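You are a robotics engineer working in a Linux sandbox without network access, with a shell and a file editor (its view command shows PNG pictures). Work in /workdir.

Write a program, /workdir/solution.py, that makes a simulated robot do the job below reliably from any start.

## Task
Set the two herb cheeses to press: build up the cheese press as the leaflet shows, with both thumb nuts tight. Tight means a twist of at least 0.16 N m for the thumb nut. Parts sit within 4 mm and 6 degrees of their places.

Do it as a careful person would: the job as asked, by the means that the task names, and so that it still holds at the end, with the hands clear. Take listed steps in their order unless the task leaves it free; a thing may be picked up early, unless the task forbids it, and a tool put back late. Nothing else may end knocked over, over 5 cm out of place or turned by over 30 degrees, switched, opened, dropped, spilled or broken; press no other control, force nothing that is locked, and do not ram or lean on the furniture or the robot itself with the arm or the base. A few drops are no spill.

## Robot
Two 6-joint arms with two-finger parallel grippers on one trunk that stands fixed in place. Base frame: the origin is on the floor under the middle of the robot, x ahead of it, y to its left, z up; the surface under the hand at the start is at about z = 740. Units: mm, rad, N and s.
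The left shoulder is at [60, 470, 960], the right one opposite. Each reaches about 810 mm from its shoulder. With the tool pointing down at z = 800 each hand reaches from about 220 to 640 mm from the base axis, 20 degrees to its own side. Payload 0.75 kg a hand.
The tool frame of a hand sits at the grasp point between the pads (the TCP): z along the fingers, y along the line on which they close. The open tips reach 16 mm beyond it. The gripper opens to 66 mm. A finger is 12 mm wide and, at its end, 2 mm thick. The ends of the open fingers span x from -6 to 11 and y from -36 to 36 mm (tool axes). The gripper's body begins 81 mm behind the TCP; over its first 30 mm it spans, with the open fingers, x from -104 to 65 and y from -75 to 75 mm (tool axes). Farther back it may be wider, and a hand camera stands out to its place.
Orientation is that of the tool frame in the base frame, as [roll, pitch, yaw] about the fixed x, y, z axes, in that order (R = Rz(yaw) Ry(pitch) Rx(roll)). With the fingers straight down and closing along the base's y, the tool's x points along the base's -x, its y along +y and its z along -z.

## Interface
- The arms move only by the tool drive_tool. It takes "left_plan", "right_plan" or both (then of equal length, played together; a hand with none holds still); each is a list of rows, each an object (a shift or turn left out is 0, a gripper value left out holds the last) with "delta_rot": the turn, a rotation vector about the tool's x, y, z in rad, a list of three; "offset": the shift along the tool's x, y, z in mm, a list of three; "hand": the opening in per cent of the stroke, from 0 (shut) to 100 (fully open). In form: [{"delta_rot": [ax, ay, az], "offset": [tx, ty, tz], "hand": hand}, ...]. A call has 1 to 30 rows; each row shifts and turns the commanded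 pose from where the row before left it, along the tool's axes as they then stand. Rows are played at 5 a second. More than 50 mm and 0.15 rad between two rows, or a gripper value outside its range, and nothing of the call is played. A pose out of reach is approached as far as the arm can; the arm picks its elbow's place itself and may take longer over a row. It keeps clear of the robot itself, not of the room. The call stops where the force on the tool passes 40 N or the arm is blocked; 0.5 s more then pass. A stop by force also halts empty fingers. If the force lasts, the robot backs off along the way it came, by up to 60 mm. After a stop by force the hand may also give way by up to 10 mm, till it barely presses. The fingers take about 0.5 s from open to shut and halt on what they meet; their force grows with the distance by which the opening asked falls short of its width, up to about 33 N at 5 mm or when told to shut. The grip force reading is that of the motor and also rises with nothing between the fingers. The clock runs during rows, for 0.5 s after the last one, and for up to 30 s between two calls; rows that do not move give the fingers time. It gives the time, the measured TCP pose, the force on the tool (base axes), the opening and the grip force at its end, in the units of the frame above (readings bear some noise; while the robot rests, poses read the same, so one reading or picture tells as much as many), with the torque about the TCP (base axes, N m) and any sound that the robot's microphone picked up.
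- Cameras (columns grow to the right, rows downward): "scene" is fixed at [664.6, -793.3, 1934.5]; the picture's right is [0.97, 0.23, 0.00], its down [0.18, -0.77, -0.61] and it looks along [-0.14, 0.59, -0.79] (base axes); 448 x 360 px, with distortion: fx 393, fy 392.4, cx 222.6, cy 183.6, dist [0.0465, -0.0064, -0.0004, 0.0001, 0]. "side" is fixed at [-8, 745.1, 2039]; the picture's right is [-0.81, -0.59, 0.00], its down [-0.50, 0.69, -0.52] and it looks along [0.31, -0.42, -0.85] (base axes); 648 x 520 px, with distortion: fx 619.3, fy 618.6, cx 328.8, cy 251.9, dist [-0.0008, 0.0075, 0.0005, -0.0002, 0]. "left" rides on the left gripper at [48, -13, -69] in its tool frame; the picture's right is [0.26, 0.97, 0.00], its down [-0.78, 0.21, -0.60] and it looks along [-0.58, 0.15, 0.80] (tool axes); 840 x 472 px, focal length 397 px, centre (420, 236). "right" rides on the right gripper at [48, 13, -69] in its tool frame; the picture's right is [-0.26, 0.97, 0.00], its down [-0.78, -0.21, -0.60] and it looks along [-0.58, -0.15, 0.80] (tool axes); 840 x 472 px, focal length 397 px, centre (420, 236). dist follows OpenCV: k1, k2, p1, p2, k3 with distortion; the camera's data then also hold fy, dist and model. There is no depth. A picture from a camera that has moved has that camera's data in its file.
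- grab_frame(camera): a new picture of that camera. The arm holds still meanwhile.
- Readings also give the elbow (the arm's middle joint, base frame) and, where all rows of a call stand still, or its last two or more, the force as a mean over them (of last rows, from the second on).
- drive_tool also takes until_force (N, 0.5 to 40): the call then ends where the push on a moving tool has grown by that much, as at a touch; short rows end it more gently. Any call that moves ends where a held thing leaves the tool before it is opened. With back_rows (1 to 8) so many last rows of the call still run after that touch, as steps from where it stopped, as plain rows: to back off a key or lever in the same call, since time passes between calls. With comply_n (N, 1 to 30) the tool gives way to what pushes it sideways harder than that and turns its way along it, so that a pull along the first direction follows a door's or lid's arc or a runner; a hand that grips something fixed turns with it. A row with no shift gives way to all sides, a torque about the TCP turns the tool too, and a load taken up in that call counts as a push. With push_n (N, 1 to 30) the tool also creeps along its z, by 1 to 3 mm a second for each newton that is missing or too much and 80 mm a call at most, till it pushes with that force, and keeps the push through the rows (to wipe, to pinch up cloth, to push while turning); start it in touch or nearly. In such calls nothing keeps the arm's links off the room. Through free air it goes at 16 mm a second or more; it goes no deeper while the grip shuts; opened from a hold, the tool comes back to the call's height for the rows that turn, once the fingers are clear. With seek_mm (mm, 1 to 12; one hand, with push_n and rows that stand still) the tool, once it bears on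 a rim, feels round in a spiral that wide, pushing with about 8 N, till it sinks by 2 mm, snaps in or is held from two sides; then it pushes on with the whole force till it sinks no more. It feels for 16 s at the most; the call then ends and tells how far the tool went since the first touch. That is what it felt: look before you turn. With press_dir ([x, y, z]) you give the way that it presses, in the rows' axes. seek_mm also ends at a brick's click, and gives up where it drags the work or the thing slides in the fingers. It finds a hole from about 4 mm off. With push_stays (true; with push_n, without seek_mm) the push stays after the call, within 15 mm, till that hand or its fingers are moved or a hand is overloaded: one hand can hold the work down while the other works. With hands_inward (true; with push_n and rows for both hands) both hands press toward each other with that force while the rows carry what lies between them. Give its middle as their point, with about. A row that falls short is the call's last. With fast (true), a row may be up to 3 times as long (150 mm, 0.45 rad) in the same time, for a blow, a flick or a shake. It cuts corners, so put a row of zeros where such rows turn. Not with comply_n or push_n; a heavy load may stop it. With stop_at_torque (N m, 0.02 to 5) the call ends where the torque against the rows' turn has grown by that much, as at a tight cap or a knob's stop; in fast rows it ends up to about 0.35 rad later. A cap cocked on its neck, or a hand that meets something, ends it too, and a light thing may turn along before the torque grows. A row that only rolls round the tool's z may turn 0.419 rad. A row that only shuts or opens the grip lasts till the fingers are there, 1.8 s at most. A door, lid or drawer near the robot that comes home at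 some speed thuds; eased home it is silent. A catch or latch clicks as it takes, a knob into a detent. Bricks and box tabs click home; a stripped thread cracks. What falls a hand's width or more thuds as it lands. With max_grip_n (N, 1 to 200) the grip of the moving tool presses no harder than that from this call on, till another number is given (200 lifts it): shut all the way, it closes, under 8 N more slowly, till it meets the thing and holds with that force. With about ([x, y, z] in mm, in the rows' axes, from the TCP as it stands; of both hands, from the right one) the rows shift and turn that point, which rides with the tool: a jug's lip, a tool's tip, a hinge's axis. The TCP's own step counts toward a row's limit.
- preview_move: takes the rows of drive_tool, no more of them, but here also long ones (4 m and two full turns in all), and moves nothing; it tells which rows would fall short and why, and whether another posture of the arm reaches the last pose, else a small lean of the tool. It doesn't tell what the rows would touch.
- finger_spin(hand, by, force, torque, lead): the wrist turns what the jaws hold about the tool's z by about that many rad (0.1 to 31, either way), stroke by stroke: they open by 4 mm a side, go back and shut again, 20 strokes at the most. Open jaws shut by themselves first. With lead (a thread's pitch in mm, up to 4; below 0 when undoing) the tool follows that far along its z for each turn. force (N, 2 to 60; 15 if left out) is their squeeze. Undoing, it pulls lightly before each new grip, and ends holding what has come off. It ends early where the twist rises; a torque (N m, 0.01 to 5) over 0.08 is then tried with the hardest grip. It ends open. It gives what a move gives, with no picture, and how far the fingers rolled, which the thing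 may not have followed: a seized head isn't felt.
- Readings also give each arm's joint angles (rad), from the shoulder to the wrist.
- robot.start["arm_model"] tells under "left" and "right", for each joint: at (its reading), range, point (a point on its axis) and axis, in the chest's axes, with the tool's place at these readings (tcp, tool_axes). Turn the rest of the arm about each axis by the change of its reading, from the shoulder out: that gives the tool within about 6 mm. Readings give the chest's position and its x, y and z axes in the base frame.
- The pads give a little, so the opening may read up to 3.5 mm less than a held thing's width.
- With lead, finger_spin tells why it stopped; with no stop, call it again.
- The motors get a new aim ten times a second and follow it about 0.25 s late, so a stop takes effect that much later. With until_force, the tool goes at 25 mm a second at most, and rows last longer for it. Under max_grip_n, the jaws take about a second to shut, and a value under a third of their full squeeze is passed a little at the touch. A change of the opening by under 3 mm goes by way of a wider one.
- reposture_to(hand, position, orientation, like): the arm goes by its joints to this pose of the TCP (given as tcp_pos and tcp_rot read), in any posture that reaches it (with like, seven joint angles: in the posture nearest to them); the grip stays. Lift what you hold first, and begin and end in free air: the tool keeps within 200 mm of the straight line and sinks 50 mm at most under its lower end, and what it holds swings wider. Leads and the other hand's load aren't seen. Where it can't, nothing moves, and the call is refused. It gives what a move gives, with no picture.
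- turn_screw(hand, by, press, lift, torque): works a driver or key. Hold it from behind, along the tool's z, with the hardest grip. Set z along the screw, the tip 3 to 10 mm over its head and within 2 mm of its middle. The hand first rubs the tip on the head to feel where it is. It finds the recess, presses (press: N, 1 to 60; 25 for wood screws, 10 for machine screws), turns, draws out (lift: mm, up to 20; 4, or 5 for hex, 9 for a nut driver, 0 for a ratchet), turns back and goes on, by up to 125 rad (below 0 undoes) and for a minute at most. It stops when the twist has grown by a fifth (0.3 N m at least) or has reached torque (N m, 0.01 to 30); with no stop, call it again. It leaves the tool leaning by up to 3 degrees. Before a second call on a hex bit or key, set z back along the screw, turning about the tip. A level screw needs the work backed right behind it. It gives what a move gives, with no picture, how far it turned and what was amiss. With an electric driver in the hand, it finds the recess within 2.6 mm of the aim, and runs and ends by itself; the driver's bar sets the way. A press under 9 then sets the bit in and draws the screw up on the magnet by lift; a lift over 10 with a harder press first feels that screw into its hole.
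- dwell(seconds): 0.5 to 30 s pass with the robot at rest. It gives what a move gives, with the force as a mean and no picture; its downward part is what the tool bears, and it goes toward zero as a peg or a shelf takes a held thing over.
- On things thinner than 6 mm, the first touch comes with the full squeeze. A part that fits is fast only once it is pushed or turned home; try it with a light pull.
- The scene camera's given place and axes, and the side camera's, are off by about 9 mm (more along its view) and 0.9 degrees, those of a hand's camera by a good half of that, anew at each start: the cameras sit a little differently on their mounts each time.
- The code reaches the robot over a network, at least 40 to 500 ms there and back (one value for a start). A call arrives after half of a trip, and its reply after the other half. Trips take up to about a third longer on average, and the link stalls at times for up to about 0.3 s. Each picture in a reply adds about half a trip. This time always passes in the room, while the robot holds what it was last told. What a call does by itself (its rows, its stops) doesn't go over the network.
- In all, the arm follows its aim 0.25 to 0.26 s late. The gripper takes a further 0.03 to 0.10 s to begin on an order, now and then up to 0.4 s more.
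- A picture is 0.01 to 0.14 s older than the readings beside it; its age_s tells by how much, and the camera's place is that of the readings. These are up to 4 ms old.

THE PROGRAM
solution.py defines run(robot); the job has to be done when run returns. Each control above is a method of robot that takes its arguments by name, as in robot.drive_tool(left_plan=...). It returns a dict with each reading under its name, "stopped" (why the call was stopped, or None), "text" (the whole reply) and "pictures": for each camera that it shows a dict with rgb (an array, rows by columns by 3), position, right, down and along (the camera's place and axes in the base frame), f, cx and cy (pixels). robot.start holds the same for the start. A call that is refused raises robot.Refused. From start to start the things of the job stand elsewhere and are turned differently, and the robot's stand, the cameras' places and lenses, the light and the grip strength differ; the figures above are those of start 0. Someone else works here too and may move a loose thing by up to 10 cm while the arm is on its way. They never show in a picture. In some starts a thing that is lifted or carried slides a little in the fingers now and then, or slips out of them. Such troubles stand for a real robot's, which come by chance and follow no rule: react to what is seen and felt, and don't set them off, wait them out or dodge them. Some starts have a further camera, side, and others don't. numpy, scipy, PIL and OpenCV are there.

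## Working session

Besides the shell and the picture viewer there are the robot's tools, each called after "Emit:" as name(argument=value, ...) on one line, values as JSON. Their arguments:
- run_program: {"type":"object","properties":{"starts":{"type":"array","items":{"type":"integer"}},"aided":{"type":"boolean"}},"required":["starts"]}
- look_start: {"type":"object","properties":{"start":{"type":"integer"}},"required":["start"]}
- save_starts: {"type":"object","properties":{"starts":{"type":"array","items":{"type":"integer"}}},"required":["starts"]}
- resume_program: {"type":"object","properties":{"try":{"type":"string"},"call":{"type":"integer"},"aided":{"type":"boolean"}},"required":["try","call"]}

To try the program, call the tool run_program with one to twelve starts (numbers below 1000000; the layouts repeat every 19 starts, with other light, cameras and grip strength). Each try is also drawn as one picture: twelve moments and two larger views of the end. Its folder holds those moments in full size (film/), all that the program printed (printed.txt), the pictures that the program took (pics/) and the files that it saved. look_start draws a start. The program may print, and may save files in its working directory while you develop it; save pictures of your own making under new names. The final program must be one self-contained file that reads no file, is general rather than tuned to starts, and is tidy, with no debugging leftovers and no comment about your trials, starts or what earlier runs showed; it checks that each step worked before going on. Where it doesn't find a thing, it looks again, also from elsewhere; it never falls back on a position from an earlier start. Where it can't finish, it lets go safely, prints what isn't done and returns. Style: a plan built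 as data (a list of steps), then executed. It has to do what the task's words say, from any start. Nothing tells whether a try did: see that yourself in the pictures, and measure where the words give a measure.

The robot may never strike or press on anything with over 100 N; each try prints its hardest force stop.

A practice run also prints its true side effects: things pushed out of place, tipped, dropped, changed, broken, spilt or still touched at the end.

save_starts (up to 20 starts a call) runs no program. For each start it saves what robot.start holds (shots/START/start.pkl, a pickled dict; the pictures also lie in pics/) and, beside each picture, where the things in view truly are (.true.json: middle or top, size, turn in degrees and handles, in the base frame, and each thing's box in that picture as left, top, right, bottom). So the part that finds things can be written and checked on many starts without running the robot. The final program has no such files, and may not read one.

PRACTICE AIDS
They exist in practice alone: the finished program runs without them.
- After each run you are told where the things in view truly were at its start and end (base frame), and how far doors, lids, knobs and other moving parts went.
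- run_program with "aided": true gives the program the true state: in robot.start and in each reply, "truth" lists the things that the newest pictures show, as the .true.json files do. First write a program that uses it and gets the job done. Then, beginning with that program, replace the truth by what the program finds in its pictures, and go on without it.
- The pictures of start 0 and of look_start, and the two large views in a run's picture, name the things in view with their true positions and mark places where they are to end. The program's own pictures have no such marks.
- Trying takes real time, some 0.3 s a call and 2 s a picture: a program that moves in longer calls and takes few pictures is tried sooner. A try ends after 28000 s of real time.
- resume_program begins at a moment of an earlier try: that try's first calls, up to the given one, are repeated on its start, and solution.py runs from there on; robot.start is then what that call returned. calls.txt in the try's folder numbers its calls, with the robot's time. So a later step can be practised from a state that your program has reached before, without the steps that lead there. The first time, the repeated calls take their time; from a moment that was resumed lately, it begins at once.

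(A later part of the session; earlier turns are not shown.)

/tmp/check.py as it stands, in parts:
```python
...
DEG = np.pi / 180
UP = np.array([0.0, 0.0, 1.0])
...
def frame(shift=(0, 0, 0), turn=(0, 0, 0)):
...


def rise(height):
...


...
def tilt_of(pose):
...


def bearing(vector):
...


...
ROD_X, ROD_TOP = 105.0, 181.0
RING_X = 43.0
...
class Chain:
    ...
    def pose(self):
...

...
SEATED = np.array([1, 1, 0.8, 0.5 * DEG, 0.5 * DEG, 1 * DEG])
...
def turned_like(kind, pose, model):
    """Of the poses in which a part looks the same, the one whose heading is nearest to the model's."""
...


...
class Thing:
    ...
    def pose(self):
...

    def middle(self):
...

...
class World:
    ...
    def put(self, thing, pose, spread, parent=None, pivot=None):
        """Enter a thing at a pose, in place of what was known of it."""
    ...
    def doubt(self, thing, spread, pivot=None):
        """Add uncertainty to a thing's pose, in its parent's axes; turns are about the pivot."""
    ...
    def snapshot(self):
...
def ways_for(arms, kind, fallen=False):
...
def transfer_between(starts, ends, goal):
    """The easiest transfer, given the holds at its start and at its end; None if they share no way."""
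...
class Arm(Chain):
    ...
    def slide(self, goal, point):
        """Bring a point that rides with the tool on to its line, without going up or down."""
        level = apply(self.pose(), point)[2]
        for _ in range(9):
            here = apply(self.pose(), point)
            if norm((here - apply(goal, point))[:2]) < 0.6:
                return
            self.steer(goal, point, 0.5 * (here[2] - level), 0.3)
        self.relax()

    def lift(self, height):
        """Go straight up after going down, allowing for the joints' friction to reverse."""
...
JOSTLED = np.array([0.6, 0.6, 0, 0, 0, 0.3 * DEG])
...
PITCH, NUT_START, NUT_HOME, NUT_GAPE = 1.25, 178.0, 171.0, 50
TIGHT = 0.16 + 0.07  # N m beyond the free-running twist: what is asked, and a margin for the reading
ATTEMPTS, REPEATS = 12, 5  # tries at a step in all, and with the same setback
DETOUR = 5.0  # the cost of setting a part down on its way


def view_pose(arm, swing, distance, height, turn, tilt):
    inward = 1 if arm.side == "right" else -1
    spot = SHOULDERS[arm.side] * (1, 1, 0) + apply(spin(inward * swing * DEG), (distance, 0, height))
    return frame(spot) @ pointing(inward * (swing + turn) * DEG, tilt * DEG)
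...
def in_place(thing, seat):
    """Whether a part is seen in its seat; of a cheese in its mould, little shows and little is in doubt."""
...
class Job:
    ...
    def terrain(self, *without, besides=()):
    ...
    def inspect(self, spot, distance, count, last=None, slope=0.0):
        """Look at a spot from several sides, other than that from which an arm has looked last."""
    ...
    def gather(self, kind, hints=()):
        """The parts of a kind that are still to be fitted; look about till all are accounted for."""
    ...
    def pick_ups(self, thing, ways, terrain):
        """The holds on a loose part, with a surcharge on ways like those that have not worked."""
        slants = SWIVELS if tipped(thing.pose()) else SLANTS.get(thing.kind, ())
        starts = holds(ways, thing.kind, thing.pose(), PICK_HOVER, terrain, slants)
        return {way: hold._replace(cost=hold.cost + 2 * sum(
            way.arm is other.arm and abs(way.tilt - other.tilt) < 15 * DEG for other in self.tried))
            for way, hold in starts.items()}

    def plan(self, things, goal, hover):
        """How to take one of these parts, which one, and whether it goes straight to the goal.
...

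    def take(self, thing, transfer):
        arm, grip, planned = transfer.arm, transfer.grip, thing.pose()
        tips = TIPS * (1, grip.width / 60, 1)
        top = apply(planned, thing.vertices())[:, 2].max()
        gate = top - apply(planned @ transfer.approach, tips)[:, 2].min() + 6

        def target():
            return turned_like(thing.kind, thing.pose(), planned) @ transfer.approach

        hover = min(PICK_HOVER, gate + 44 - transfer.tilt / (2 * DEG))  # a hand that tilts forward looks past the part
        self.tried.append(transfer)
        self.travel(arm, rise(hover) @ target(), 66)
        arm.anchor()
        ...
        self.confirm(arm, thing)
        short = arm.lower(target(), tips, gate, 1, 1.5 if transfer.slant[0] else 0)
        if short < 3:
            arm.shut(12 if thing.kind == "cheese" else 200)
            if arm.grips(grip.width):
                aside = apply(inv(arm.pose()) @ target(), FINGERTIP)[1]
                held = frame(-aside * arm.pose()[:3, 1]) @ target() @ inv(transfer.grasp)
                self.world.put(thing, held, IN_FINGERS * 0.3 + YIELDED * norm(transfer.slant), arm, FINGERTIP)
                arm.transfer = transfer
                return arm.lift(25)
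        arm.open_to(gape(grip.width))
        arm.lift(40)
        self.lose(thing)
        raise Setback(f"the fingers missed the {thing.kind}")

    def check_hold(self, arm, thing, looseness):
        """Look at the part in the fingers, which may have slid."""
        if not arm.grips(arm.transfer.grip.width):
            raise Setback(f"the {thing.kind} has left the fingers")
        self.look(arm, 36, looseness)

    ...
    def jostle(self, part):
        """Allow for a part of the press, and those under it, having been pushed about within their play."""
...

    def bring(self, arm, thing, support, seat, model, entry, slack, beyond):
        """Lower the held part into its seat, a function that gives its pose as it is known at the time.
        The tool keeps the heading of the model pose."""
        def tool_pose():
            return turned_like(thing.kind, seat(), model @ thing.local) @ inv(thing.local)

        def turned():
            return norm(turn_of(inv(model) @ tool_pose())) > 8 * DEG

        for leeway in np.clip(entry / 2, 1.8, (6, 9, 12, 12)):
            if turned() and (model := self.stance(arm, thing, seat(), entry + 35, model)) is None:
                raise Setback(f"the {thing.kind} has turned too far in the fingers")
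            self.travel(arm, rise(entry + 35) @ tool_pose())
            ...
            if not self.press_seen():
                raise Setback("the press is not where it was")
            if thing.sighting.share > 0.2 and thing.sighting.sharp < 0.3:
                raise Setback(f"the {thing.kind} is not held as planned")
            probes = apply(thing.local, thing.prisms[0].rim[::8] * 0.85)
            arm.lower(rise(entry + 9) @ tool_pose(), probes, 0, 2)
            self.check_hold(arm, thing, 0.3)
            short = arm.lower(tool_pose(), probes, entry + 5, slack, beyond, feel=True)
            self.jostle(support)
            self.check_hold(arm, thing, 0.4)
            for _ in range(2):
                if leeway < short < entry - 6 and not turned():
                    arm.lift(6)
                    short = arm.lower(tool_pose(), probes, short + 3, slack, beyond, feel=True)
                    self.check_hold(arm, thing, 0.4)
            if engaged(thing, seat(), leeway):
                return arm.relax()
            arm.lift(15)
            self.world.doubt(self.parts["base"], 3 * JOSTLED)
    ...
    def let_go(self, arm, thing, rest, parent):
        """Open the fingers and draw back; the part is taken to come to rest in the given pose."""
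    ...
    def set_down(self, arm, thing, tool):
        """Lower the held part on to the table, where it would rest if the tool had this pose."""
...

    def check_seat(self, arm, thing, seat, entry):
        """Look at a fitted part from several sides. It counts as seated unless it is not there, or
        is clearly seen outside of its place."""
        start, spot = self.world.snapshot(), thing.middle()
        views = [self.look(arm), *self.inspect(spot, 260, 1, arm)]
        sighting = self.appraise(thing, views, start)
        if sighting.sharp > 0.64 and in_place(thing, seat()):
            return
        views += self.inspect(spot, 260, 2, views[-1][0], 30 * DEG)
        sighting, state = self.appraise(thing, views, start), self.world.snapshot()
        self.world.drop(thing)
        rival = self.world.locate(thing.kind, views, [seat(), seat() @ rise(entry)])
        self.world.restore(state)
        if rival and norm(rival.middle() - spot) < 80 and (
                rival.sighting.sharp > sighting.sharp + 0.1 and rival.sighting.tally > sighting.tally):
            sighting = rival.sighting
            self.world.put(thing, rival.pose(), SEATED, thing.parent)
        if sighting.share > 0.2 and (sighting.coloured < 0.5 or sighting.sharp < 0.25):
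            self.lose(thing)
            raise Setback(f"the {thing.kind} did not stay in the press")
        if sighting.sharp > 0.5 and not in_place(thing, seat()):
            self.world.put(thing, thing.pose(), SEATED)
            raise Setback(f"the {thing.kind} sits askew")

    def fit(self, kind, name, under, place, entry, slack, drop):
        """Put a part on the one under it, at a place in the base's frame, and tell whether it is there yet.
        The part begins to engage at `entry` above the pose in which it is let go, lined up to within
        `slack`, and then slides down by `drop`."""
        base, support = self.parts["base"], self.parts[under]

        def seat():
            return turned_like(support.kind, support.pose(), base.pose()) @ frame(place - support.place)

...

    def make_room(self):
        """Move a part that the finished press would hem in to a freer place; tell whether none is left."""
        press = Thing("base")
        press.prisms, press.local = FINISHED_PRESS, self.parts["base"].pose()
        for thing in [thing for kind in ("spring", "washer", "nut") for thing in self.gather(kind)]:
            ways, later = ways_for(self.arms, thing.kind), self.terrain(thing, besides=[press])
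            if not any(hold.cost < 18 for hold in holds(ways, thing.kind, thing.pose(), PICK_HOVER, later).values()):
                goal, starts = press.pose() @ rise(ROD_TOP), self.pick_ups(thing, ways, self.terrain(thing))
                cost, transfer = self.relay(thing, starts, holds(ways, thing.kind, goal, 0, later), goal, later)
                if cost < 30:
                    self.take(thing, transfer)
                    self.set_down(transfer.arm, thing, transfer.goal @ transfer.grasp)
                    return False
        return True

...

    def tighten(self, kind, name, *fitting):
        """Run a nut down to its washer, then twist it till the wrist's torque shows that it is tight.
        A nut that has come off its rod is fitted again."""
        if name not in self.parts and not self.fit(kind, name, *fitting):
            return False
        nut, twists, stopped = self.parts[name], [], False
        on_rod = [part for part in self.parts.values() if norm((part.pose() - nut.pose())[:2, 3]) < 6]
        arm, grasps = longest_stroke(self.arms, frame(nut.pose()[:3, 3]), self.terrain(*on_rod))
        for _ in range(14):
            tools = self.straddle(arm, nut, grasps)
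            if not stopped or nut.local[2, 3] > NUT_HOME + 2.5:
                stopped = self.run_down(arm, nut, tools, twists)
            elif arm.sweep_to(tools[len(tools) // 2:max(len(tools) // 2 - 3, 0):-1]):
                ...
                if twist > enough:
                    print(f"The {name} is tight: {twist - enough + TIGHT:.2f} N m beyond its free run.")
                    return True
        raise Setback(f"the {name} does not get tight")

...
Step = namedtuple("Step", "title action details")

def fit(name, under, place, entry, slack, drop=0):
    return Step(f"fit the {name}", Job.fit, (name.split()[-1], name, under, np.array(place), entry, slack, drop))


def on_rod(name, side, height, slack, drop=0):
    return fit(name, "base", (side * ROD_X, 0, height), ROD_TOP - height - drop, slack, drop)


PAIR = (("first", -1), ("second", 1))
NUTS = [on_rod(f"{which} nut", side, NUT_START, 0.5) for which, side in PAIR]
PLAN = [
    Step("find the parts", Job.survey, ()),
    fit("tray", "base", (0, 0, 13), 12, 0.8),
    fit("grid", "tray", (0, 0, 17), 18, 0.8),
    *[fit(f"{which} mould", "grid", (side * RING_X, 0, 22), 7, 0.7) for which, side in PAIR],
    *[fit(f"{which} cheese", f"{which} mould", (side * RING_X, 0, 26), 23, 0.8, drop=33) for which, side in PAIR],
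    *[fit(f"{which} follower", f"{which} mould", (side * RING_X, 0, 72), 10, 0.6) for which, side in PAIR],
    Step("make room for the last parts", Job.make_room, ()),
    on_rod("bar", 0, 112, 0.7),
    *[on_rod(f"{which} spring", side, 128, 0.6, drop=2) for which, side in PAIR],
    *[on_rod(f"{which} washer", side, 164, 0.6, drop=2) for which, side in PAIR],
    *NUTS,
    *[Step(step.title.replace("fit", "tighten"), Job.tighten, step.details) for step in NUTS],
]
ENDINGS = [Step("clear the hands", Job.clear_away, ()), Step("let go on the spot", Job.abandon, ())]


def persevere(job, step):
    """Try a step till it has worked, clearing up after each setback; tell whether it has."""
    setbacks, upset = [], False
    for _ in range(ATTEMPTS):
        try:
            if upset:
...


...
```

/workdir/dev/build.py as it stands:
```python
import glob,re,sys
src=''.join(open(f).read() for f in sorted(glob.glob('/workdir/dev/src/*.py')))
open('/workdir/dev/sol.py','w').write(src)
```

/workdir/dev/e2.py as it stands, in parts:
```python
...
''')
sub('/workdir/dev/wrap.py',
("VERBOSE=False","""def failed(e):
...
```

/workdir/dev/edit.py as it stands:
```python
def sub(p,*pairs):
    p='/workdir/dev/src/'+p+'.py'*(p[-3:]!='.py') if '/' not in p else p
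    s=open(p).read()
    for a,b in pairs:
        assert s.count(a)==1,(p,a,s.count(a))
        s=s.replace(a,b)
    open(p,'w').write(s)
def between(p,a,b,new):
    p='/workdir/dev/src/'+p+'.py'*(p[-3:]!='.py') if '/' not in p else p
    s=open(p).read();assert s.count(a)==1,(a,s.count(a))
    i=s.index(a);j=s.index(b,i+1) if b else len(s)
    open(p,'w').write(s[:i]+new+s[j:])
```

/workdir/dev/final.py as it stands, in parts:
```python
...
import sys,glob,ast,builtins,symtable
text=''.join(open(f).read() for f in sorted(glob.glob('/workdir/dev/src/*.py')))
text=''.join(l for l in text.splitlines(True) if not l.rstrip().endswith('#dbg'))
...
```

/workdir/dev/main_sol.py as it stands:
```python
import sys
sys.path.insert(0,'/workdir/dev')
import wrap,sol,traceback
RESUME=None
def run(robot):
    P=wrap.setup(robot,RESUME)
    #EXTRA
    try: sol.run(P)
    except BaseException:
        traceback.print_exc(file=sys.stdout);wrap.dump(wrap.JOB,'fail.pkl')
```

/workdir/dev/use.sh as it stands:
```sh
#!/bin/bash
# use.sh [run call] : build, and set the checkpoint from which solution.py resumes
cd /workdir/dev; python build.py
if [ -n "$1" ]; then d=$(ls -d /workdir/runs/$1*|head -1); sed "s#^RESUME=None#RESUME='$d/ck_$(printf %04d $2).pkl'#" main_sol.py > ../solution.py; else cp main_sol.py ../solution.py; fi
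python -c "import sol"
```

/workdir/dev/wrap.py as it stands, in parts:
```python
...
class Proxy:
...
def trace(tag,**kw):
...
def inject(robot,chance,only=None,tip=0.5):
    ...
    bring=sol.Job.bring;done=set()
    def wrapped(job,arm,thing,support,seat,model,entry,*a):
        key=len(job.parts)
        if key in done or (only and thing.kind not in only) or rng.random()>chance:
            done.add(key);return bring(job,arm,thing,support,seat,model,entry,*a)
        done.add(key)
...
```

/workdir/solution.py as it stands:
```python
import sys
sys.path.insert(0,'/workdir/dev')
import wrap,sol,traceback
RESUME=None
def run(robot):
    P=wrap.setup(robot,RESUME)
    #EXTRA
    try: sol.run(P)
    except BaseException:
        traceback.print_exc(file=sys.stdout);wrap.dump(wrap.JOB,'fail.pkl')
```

```bash
cd /workdir/runs; for s in 110 116; do echo == $s; awk '/step name=fit the bar/{p=1} /step name=fit the first spring/{p=0} p' 040_start$s/trace.txt | grep -v -E " (lower|guess) " | cut -c1-220; done; echo == 111;  awk '/step name=fit the second mould/{p=1} /step name=fit the first cheese/{p=0} p' 040_start111/trace.txt | grep -v -E " (lower|guess|slide) " | cut -c1-220; grep -c " shut " 040*/trace.txt; grep -c "left the tool" 040*/printed.txt
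```

```text
== 110
466 step name=fit the bar t=846.00 cpu=45.80 wall=513.12
466 plan arm=right cost=20.94 direct=False tilt=-31.00 slant=(9 0 -12) at=[738.02 -383.79 739.77] lie=0.17
471 hover sighting=(0.62 0.72 1.00 0.58 44.00) moved=[-0.35 0.55 0.01]
477 hover sighting=(0.32 0.85 1.00 0.52 29.60) moved=[-0.22 0.18 0.00]
486 down short=1.73
487 shut opening=32.20
488 lift moved=[-2.71 -1.01 15.70] flip=[5.92 -35.55 9.05 7.73 3.20 -0.11] way=[0.01 -25.31 7.59 -8.17 15.54 11.80]
489 STOPPED why=stopped in row 10 (right hand): the held thing left the tool; the commanded pose is now th
489 SETBACK why=the right arm stopped short (stopped in row 10 (right hand): the held thing left the tool; the commanded pose is now the measured one)
498 examined spot=[732.67 -387.59 750.00] found=[742.63 -393.87 747.82] axis=[0.00 0.00 1.00]
498 plan arm=right cost=30.57 direct=True tilt=44.00 slant=(0 0 0) at=[742.63 -393.89 739.82] lie=0.17
502 hover sighting=(0.54 0.95 1.00 1.00 56.30) moved=[-0.13 -0.29 0.08]
508 hover sighting=(0.65 0.82 1.00 1.00 51.25) moved=[0.56 -0.09 0.36]
515 down short=-0.11
516 shut opening=31.10
517 lift moved=[-4.14 -0.34 14.92] flip=[4.08 -33.92 2.89 0.80 3.78 4.86] way=[0.01 -28.06 13.39 -6.69 9.79 12.81]
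520 truth kind=bar err=[0.25 1.36 0.44] yaw=0.15 tilt=(2.00 1.87) inhand=[-43.24 1.63 56.08] base=True
520 held sighting=(0.67 0.77 0.88 0.88 38.85) at=[-37.33 0.26 62.15] axis=[-0.69 0.00 -0.72] press=(0.21 0.61 0.95 0.95 9.90)
528 truth kind=bar err=[0.97 0.51 0.09] yaw=0.41 tilt=(1.00 0.56) inhand=[-43.55 0.93 56.90] base=True
528 held sighting=(0.67 0.78 0.97 0.97 45.85) at=[-37.29 0.27 62.11] axis=[-0.69 0.00 -0.72] press=(0.29 0.50 0.95 0.95 7.75)
545 truth kind=bar err=[-0.07 0.04 0.94] yaw=0.00 tilt=(4.00 4.05) inhand=[-46.53 -0.14 52.08] base=True
545 held sighting=(0.58 0.77 0.98 0.98 39.00) at=[-40.77 -0.15 58.93] axis=[-0.64 -0.00 -0.77] press=(0.61 0.74 0.99 0.99 53.00)
545 placed short=-1.29 error=[-0.61 -0.05 3.58] tilt=4.05
548 lift moved=[0.29 -1.73 35.16] flip=[-4.34 -9.29 -22.03 13.00 13.33 -14.25] way=[0.02 -20.02 -13.07 6.71 23.00 -24.72]
553 seat sighting=(1.12 0.74 0.99 0.92 73.60) error=[-0.56 -0.62 0.08] home=[-0.56 -0.62 112.08]
== 116
545 step name=fit the bar t=890.50 cpu=96.48 wall=630.91
545 plan arm=right cost=4.23 direct=True tilt=-12.00 slant=(0 0 0) at=[631.94 -357.35 740.08] lie=0.25
551 hover sighting=(0.57 0.88 1.00 0.59 61.30) moved=[0.02 0.10 -0.00]
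557 hover sighting=(0.57 0.72 1.00 0.60 43.25) moved=[-0.12 0.06 -0.00]
564 down short=-0.76
565 shut opening=31.60
566 lift moved=[-4.38 -0.14 14.82] flip=[-6.32 -41.17 4.16 2.16 -4.56 6.93] way=[-0.00 -21.73 0.24 -1.48 21.00 4.79]
567 STOPPED why=stopped in row 9 (right hand): the held thing left the tool; the commanded pose is now the
567 SETBACK why=the right arm stopped short (stopped in row 9 (right hand): the held thing left the tool; the commanded pose is now the measured one)
577 examined spot=[612.47 -336.09 750.00] found=[624.28 -360.38 748.14] axis=[0.00 0.00 1.00]
577 plan arm=right cost=3.46 direct=True tilt=12.00 slant=(0 0 0) at=[624.27 -360.39 740.14] lie=0.13
580 hover sighting=(0.50 0.74 0.95 0.95 34.55) moved=[0.18 -0.17 -0.05]
586 hover sighting=(0.54 0.87 0.90 0.90 46.35) moved=[0.11 -0.14 -0.07]
593 down short=-0.86
594 shut opening=31.20
595 lift moved=[-1.98 0.55 19.38] flip=[2.89 -29.02 -5.40 -2.31 9.23 12.57] way=[0.00 -21.90 0.03 -1.84 21.30 5.26]
597 truth kind=bar err=[-0.39 0.38 0.45] yaw=-0.42 tilt=(1.00 0.84) inhand=[2.25 0.37 9.63] base=True
597 held sighting=(0.30 0.68 1.00 0.94 20.80) at=[3.67 -0.08 17.97] axis=[-0.21 0.01 -0.98] press=(1.09 0.67 0.98 0.98 59.25)
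605 truth kind=bar err=[-0.15 -0.12 0.34] yaw=-0.23 tilt=(1.00 0.34) inhand=[1.80 -0.16 9.81] base=True
605 held sighting=(0.30 0.77 1.00 0.92 25.95) at=[3.43 -0.11 18.00] axis=[-0.21 0.01 -0.98] press=(1.01 0.72 0.97 0.97 60.95)
616 jiggle force=[-1.30 -3.10 2.80]
618 jiggle force=[-2.00 -3.40 2.80]
620 jiggle force=[-2.40 -4.10 3.60]
622 truth kind=bar err=[-0.71 0.04 0.00] yaw=-0.11 tilt=(5.00 5.20) inhand=[2.20 -0.04 9.47] base=True
622 held sighting=(0.25 0.90 0.88 0.88 20.95) at=[3.96 -0.17 17.25] axis=[-0.31 0.01 -0.95] press=(0.66 0.78 0.95 0.95 54.35)
623 lift moved=[-0.67 -0.03 0.45] flip=[-6.04 -19.13 -10.50 2.64 12.11 -9.57] way=[0.02 -4.16 -3.98 1.06 7.95 -2.03]
635 truth kind=bar err=[-0.79 0.19 0.53] yaw=-0.19 tilt=(0.00 0.33) inhand=[2.11 0.14 8.83] base=True
635 held sighting=(0.27 0.87 0.92 0.92 22.90) at=[4.07 -0.15 17.17] axis=[-0.32 0.01 -0.95] press=(0.63 0.75 0.94 0.94 49.10)
635 placed short=-0.07 error=[0.78 0.78 -0.03] tilt=0.33
638 lift moved=[0.99 -0.08 40.07] flip=[-9.50 -0.96 -11.31 3.00 4.64 -10.89] way=[0.09 -22.77 -17.81 9.76 38.26 -16.65]
642 seat sighting=(1.05 0.81 1.00 1.00 87.45) error=[0.24 0.70 0.02] home=[0.24 0.70 112.02]
== 111
246 step name=fit the second mould t=409.10 cpu=19.20 wall=265.44
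246 plan arm=left cost=11.98 direct=True tilt=38.00 slant=(0 0 0) at=[613.04 84.50 740.06] lie=0.45
249 hover sighting=(0.53 0.56 1.00 1.00 28.25) moved=[-0.03 0.09 0.01]
255 hover sighting=(0.71 0.47 1.00 0.70 25.80) moved=[-0.24 0.19 -0.01]
265 down short=-1.85
266 shut opening=58.00
267 lift moved=[-3.19 0.65 20.09] flip=[1.96 -24.11 -4.95 -2.83 0.00 8.92] way=[0.07 -23.83 1.67 -4.34 22.08 4.79]
269 truth kind=mould err=[-0.81 0.90 -3.36] yaw=0.00 tilt=(1.00 0.63) inhand=[9.72 -0.58 21.24] base=True
269 held sighting=(0.73 0.80 1.00 0.86 69.50) at=[25.22 -0.46 42.94] axis=[-0.61 0.01 -0.79] press=(0.39 0.15 0.97 0.42 -14.15)
269 SETBACK why=the press is not where it was
271 truth kind=mould err=[-0.22 0.02 0.28] yaw=0.00 tilt=(1.00 0.72) inhand=[6.54 -0.21 19.17] base=True
271 held sighting=(0.73 0.76 0.99 0.99 62.50) at=[25.25 -0.47 42.98] axis=[-0.61 0.01 -0.79] press=(0.77 0.46 0.75 0.66 -7.60)
279 set level=True
282 lift moved=[-0.76 -0.84 26.21] flip=[-5.64 -30.02 3.13 5.30 5.63 -11.39] way=[0.09 -27.82 2.19 4.40 19.63 -17.04]
284 plan arm=right cost=3.41 direct=True tilt=22.00 slant=(0 0 0) at=[411.13 28.23 740.49] lie=0.64
289 hover sighting=(0.77 0.73 0.96 0.83 60.20) moved=[-0.76 -0.25 -0.44]
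295 hover sighting=(0.86 0.73 0.91 0.66 59.60) moved=[0.06 0.02 -0.06]
305 down short=-0.93
306 shut opening=58.50
307 lift moved=[-3.75 -0.72 15.99] flip=[3.48 -31.81 -13.59 2.17 8.16 4.56] way=[-0.17 -21.68 -3.37 0.37 25.05 -0.60]
309 truth kind=mould err=[-0.13 -0.07 0.58] yaw=0.00 tilt=(1.00 2.18) inhand=[5.06 0.12 18.93] base=True
309 held sighting=(0.78 0.65 0.99 0.75 49.35) at=[15.86 -0.02 47.54] axis=[-0.36 0.00 -0.93] press=(0.43 0.81 0.98 0.98 41.80)
312 truth kind=mould err=[-0.08 0.34 0.71] yaw=0.00 tilt=(2.00 1.15) inhand=[5.11 0.42 18.61] base=True
312 held sighting=(0.76 0.68 0.94 0.77 47.95) at=[16.25 -0.07 47.22] axis=[-0.36 0.01 -0.93] press=(0.62 0.78 0.97 0.97 54.45)
324 truth kind=mould err=[0.41 0.23 0.59] yaw=0.00 tilt=(0.00 0.45) inhand=[5.19 0.12 18.48] base=True
324 held sighting=(0.61 0.71 1.00 0.82 49.75) at=[16.71 0.02 46.81] axis=[-0.36 0.00 -0.93] press=(0.72 0.69 0.91 0.91 41.75)
324 placed short=-1.25 error=[-0.03 1.05 -0.97] tilt=0.45
337 lift moved=[-2.65 -1.44 27.48] flip=[-4.16 -21.73 -16.36 10.37 4.17 -13.19] way=[-0.20 -25.91 -7.91 3.85 33.65 -5.17]
342 seat sighting=(1.78 0.78 1.00 1.00 133.40) error=[-0.62 1.06 -0.97] home=[42.51 0.02 21.91]
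040_start101/trace.txt:15
040_start106/trace.txt:16
040_start107/trace.txt:17
040_start110/trace.txt:16
040_start111/trace.txt:18
040_start112/trace.txt:17
040_start113/trace.txt:16
040_start114/trace.txt:20
040_start115/trace.txt:16
040_start116/trace.txt:14
040_start101/printed.txt:0
040_start106/printed.txt:0
040_start107/printed.txt:0
040_start110/printed.txt:1
040_start111/printed.txt:0
040_start112/printed.txt:0
040_start113/printed.txt:0
040_start114/printed.txt:0
040_start115/printed.txt:0
040_start116/printed.txt:4
```

```bash
cd /workdir/dev; export OMP_NUM_THREADS=1; rm -rf src_bak10; cp -r src src_bak10; cat > /tmp/e1.py <<'E'
import sys
sys.path.insert(0,'/workdir/dev')
from edit import *
sub('f_arm',("""        for _ in range(9):
            here""","""        for _ in range(13):
            here"""))
sub('g_job',
("""DETOUR = 5.0  # the cost of setting a part down on its way
""","""DETOUR = 5.0  # the cost of setting a part down on its way

# A part goes on the one under it, at a place in the base's frame. It begins to engage at `entry` above
# the pose in which it is let go, lined up to within `slack`, and then slides down by `drop`.
Fitting = namedtuple("Fitting", "kind name under place entry slack drop")
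"""),
("""        return {way: hold._replace(cost=hold.cost + 2 * sum(
            way.arm is other.arm and abs(way.tilt - other.tilt) < 15 * DEG for other in self.tried))
            for way, hold in starts.items()}
""","""        return {way: hold._replace(cost=hold.cost + 2 * sum(
            way.arm is other.arm and abs(way.tilt - other.tilt) < 15 * DEG for other in self.tried) ** 1.5)
            for way, hold in starts.items()}
"""),
("""    def take(self, thing, transfer):
        arm,""","""    def grasp(self, thing, transfer):
        \"\"\"Come down around a loose part, looking at it on the way, and shut the fingers on it.\"\"\"
        arm,"""),
("""                arm.transfer = transfer
                return arm.lift(25)
""","""                arm.transfer = transfer
                return
"""),
("""    def check_hold(self, arm""","""    def take(self, thing, transfer):
        self.grasp(thing, transfer)
        transfer.arm.lift(25)

    def check_hold(self, arm"""),
("""    def bring(self, arm, thing, support, seat, model, entry, slack, beyond):
        \"\"\"Lower the held part into its seat, a function that gives its pose as it is known at the time.
        The tool keeps the heading of the model pose.\"\"\"
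        def tool_pose():
""","""    def seat(self, fitting):
        \"\"\"The pose of a fitted part, by what is known now of the one under it.\"\"\"
        support = self.parts[fitting.under]
        return turned_like(support.kind, support.pose(), self.parts["base"].pose()) @ frame(fitting.place - support.place)

    def bring(self, arm, thing, fitting, model):
        \"\"\"Lower the held part into its seat. The tool keeps the heading of the model pose.\"\"\"
        entry, slack, beyond = fitting.entry, fitting.slack, 0 if fitting.drop else 3

        def seat():
            return self.seat(fitting) @ rise(fitting.drop)

        def tool_pose():
"""),
("""            self.jostle(support)
            self.check_hold(arm, thing, 0.4)
""","""            self.jostle(self.parts[fitting.under])
            self.check_hold(arm, thing, 0.4)
"""),
("""    def check_seat(self, arm, thing, seat, entry):
        \"\"\"Look at a fitted part from several sides. It counts as seated unless it is not there, or
        is clearly seen outside of its place.\"\"\"
        start, spot = self.world.snapshot(), thing.middle()
""","""    def check_seat(self, arm, thing, fitting):
        \"\"\"Look at a fitted part from several sides. It counts as seated unless it is not there, or
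        is clearly seen outside of its place.\"\"\"
        start, spot, seat = self.world.snapshot(), thing.middle(), functools.partial(self.seat, fitting)
"""),
("[seat(), seat() @ rise(entry)]","[seat(), seat() @ rise(fitting.entry)]"),
)
between('g_job','    def fit(self, kind, name, under','    def make_room','''    def release(self, arm, thing, fitting):
        """Let go of a part in its seat. First bring it over its place on the base, since the plays of
        stacked parts add up."""
        base, support = self.parts["base"], self.parts[fitting.under]
        if support is not base:
            centred = turned_like(thing.kind, base.pose() @ frame(fitting.place + fitting.drop * UP), thing.pose())
            arm.slide(centred @ inv(thing.local), thing.local[:3, 3])
        near = inv(self.seat(fitting)) @ thing.pose()
        self.let_go(arm, thing, self.seat(fitting) @ frame(near[:3, 3] * (1, 1, 0), UP * bearing(near[:2, 0])), support)
        self.jostle(support)
        self.check_seat(arm, thing, fitting)

    def fit(self, fitting):
        """Put a part on the one under it, and tell whether it is there yet."""
        things, support = self.gather(fitting.kind, [self.seat(fitting)]), self.parts[fitting.under]
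        thing = next((thing for thing in things if in_place(thing, self.seat(fitting))), None)
        if thing:
            self.world.put(thing, thing.pose(), SEATED, support)
        else:
            transfer, thing, direct = self.plan(things, self.seat(fitting) @ rise(fitting.drop), fitting.entry + 35)
            trace("plan", arm=transfer.arm.side, cost=transfer.cost, direct=direct, tilt=transfer.tilt / DEG,  #dbg
                  slant=transfer.slant, at=thing.pose()[:3, 3], lie=tilt_of(thing.pose()) / DEG, grip=transfer.grip)  #dbg
            arm, tool = transfer.arm, transfer.goal @ transfer.grasp
            self.take(thing, transfer)
            if not direct:
                self.set_down(arm, thing, tool)
                return False
            self.world.doubt(support, JOSTLED)
            self.bring(arm, thing, fitting, tool)
            self.release(arm, thing, fitting)
        self.parts[fitting.name], thing.place = thing, fitting.place
        return True

    def off_centre(self, fitting):
        """How far a fitted part and the one under it are from their places on the base, on average."""
        spots = [(inv(self.parts["base"].pose()) @ self.parts[name].pose())[:2, 3] for name in (fitting.name, fitting.under)]
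        return norm(np.mean(spots, 0) - fitting.place[:2])

    def centre(self, *followers):
        """Shift a mould that stands off its place on the base by its follower; tell whether none is left."""
        if not all(fitting.name in self.parts or self.fit(fitting) for fitting in followers):
            return False
        for fitting in followers:
            self.jostle(self.parts[fitting.name])
        self.inspect(self.parts["base"].pose()[:3, 3] + 80 * UP, 260, 2, slope=15 * DEG)
        fitting = max(followers, key=self.off_centre)
        trace("centre", off=tuple(self.off_centre(fitting) for fitting in followers))  #dbg
        if self.off_centre(fitting) < CENTRED or len(self.tried) > 3:
            return True
        follower = self.parts[fitting.name]
        starts = self.pick_ups(follower, ways_for(self.arms, follower.kind), self.terrain(follower))
        if transfer := transfer_between(starts, starts, follower.pose()):
            self.world.put(self.parts.pop(fitting.name), follower.pose(), SEATED)
            self.grasp(follower, transfer)
            self.release(transfer.arm, follower, fitting)
            self.parts[fitting.name] = follower
        return not transfer

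''')
sub('g_job',
("""    def tighten(self, kind, name, *fitting):""","""    def tighten(self, fitting):"""),
("""        if name not in self.parts and not self.fit(kind, name, *fitting):
            return False
        nut, twists, stopped = self.parts[name], [], False
""","""        if fitting.name not in self.parts and not self.fit(fitting):
            return False
        nut, twists, stopped = self.parts[fitting.name], [], False
"""),
("The {name} is tight","The {fitting.name} is tight"),
("the {name} does not get tight","the {fitting.name} does not get tight"),
("""ATTEMPTS, REPEATS""","""CENTRED = 1.8  # how far a mould may be from its place, given that its cheese has play in it
ATTEMPTS, REPEATS"""),
("""    setbacks, upset = [], False
    for _ in""","""    setbacks, upset = [], False
    job.tried.clear()
    for _ in"""))
between('g_job','def fit(name, under, place','ENDINGS = ','''def fit(name, under, place, entry, slack, drop=0):
    return Step(f"fit the {name}", Job.fit, [Fitting(name.split()[-1], name, under, np.array(place), entry, slack, drop)])


def on_rod(name, side, height, slack, drop=0):
    return fit(name, "base", (side * ROD_X, 0, height), ROD_TOP - height - drop, slack, drop)


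PAIR = (("first", -1), ("second", 1))
FOLLOWERS = [fit(f"{which} follower", f"{which} mould", (side * RING_X, 0, 72), 10, 0.6) for which, side in PAIR]
NUTS = [on_rod(f"{which} nut", side, NUT_START, 0.5) for which, side in PAIR]
PLAN = [
    Step("find the parts", Job.survey, ()),
    fit("tray", "base", (0, 0, 13), 12, 0.8),
    fit("grid", "tray", (0, 0, 17), 18, 0.8),
    *[fit(f"{which} mould", "grid", (side * RING_X, 0, 22), 7, 0.7) for which, side in PAIR],
    *[fit(f"{which} cheese", f"{which} mould", (side * RING_X, 0, 26), 23, 0.8, drop=33) for which, side in PAIR],
    *FOLLOWERS,
    Step("centre the moulds", Job.centre, [step.details[0] for step in FOLLOWERS]),
    Step("make room for the last parts", Job.make_room, ()),
    on_rod("bar", 0, 112, 0.7),
    *[on_rod(f"{which} spring", side, 128, 0.6, drop=2) for which, side in PAIR],
    *[on_rod(f"{which} washer", side, 164, 0.6, drop=2) for which, side in PAIR],
    *NUTS,
    *[Step(step.title.replace("fit", "tighten"), Job.tighten, step.details) for step in NUTS],
]
''')
sub('/workdir/dev/wrap.py',
("""    def wrapped(job,arm,thing,support,seat,model,entry,*a):
""","""    def wrapped(job,arm,thing,fitting,model):
        entry=fitting.entry;seat=lambda:job.seat(fitting)
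"""),("return bring(job,arm,thing,support,seat,model,entry,*a)","return bring(job,arm,thing,fitting,model)"))
E
python /tmp/e1.py; ./use.sh; python final.py /tmp/check.py; grep -n "tried" src/*.py; grep -n "details\|\.fit(" t16.py t53.py t54.py rs.py; grep step ../runs/040_start1{01,13,14,15}/trace.txt | grep room; sed -n 455,458p ../runs/040_start101/calls.txt
```

```text
undefined [] unused ['RING_X'] []
2339 lines, longest 125
src/g_job.py:50:        self.parts, self.last_seen, self.tried = {}, {}, []
src/g_job.py:226:            way.arm is other.arm and abs(way.tilt - other.tilt) < 15 * DEG for other in self.tried) ** 1.5)
src/g_job.py:275:        self.tried.append(transfer)
src/g_job.py:474:        if self.off_centre(fitting) < CENTRED or len(self.tried) > 3:
src/g_job.py:655:    job.tried.clear()
t16.py:32:            nut=job.parts[st.details[1]];on=[p for p in job.parts.values() if norm((p.pose()-nut.pose())[:2,3])<6]
t16.py:40:        kind,name,support,place,entry,slack,drop=st.details
t54.py:16:    step=[s for s in PLAN if s.action is Job.fit and s.details[0]==kind and s.details[1] not in job.parts]
t54.py:17:    hints=[job.parts['base'].pose()@frame(s.details[3]) for s in step[:1]]
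../runs/040_start101/trace.txt:455 step name=make room for the last parts t=651.80 cpu=33.18 wall=447.10
../runs/040_start113/trace.txt:450 step name=make room for the last parts t=746.90 cpu=53.27 wall=488.18
../runs/040_start114/trace.txt:468 step name=make room for the last parts t=736.00 cpu=37.68 wall=483.64
../runs/040_start115/trace.txt:487 step name=make room for the last parts t=727.40 cpu=50.59 wall=509.39
455 651.9 s grab_frame
456 660.2 s drive_tool
457 661.0 s reposture_to
458 661.0 s grab_frame
```

```bash
cd /workdir/dev; ls; ls src; wc -l src/*; cat use.sh; ls /workdir/runs | tail -30
```

```text
__pycache__
a.out
b.out
ba.pkl
ba.py
build.py
cal.py
col.pkl
dbg.py
e1.py
e2.py
e3.py
e4.py
e5.py
e6.py
e7.py
edit.py
evo.py
final.py
fing.pkl
jump.py
kin0.py
lab.py
lib0.py
lib1.py
loc.py
lw.sh
main_sol.py
mon.sh
ortho.py
ov.py
res.py
res2.py
rl.py
rs.py
sheet.py
sol.py
sol_old.py
solution_039.py
src
src_bak1
src_bak10
src_bak2
src_bak3
src_bak4
src_bak5
src_bak6
src_bak7
src_bak8
src_bak9
st2.py
t1.py
t10.py
t11.py
t12.py
t13.py
t14.py
t15.py
t16.out
t16.py
t16a.out
t16b.out
t17.py
t18.py
t19.py
t2.py
t20.py
t21.py
t22.py
t3.py
t30.py
t31.py
t4.py
t40.py
t41.py
t42.py
t43.py
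t5.py
t50.py
t51.py
t52.py
t53.py
t54.py
t6.py
t7.py
t8.py
t81.py
t82.py
t9.py
tj.py
top.py
use.sh
vis0.py
wrap.py
zoom.py
zz.py
a_geometry.py
b_shapes.py
c_vision.py
d_world.py
e_planning.py
f_arm.py
g_job.py
    86 src/a_geometry.py
   149 src/b_shapes.py
   288 src/c_vision.py
   631 src/d_world.py
   338 src/e_planning.py
   197 src/f_arm.py
   681 src/g_job.py
  2370 total
#!/bin/bash
# use.sh [run call] : build, and set the checkpoint from which solution.py resumes
cd /workdir/dev; python build.py
if [ -n "$1" ]; then d=$(ls -d /workdir/runs/$1*|head -1); sed "s#^RESUME=None#RESUME='$d/ck_$(printf %04d $2).pkl'#" main_sol.py > ../solution.py; else cp main_sol.py ../solution.py; fi
python -c "import sol"
038_start65
038_start66
038_start67
038_start69
038_start70
038_start73
038_start74
038_start75
039_start100
039_start101
039_start102
039_start103
039_start104
039_start105
039_start106
039_start107
039_start108
039_start109
039_start110
039_start111
040_start101
040_start106
040_start107
040_start110
040_start111
040_start112
040_start113
040_start114
040_start115
040_start116
```

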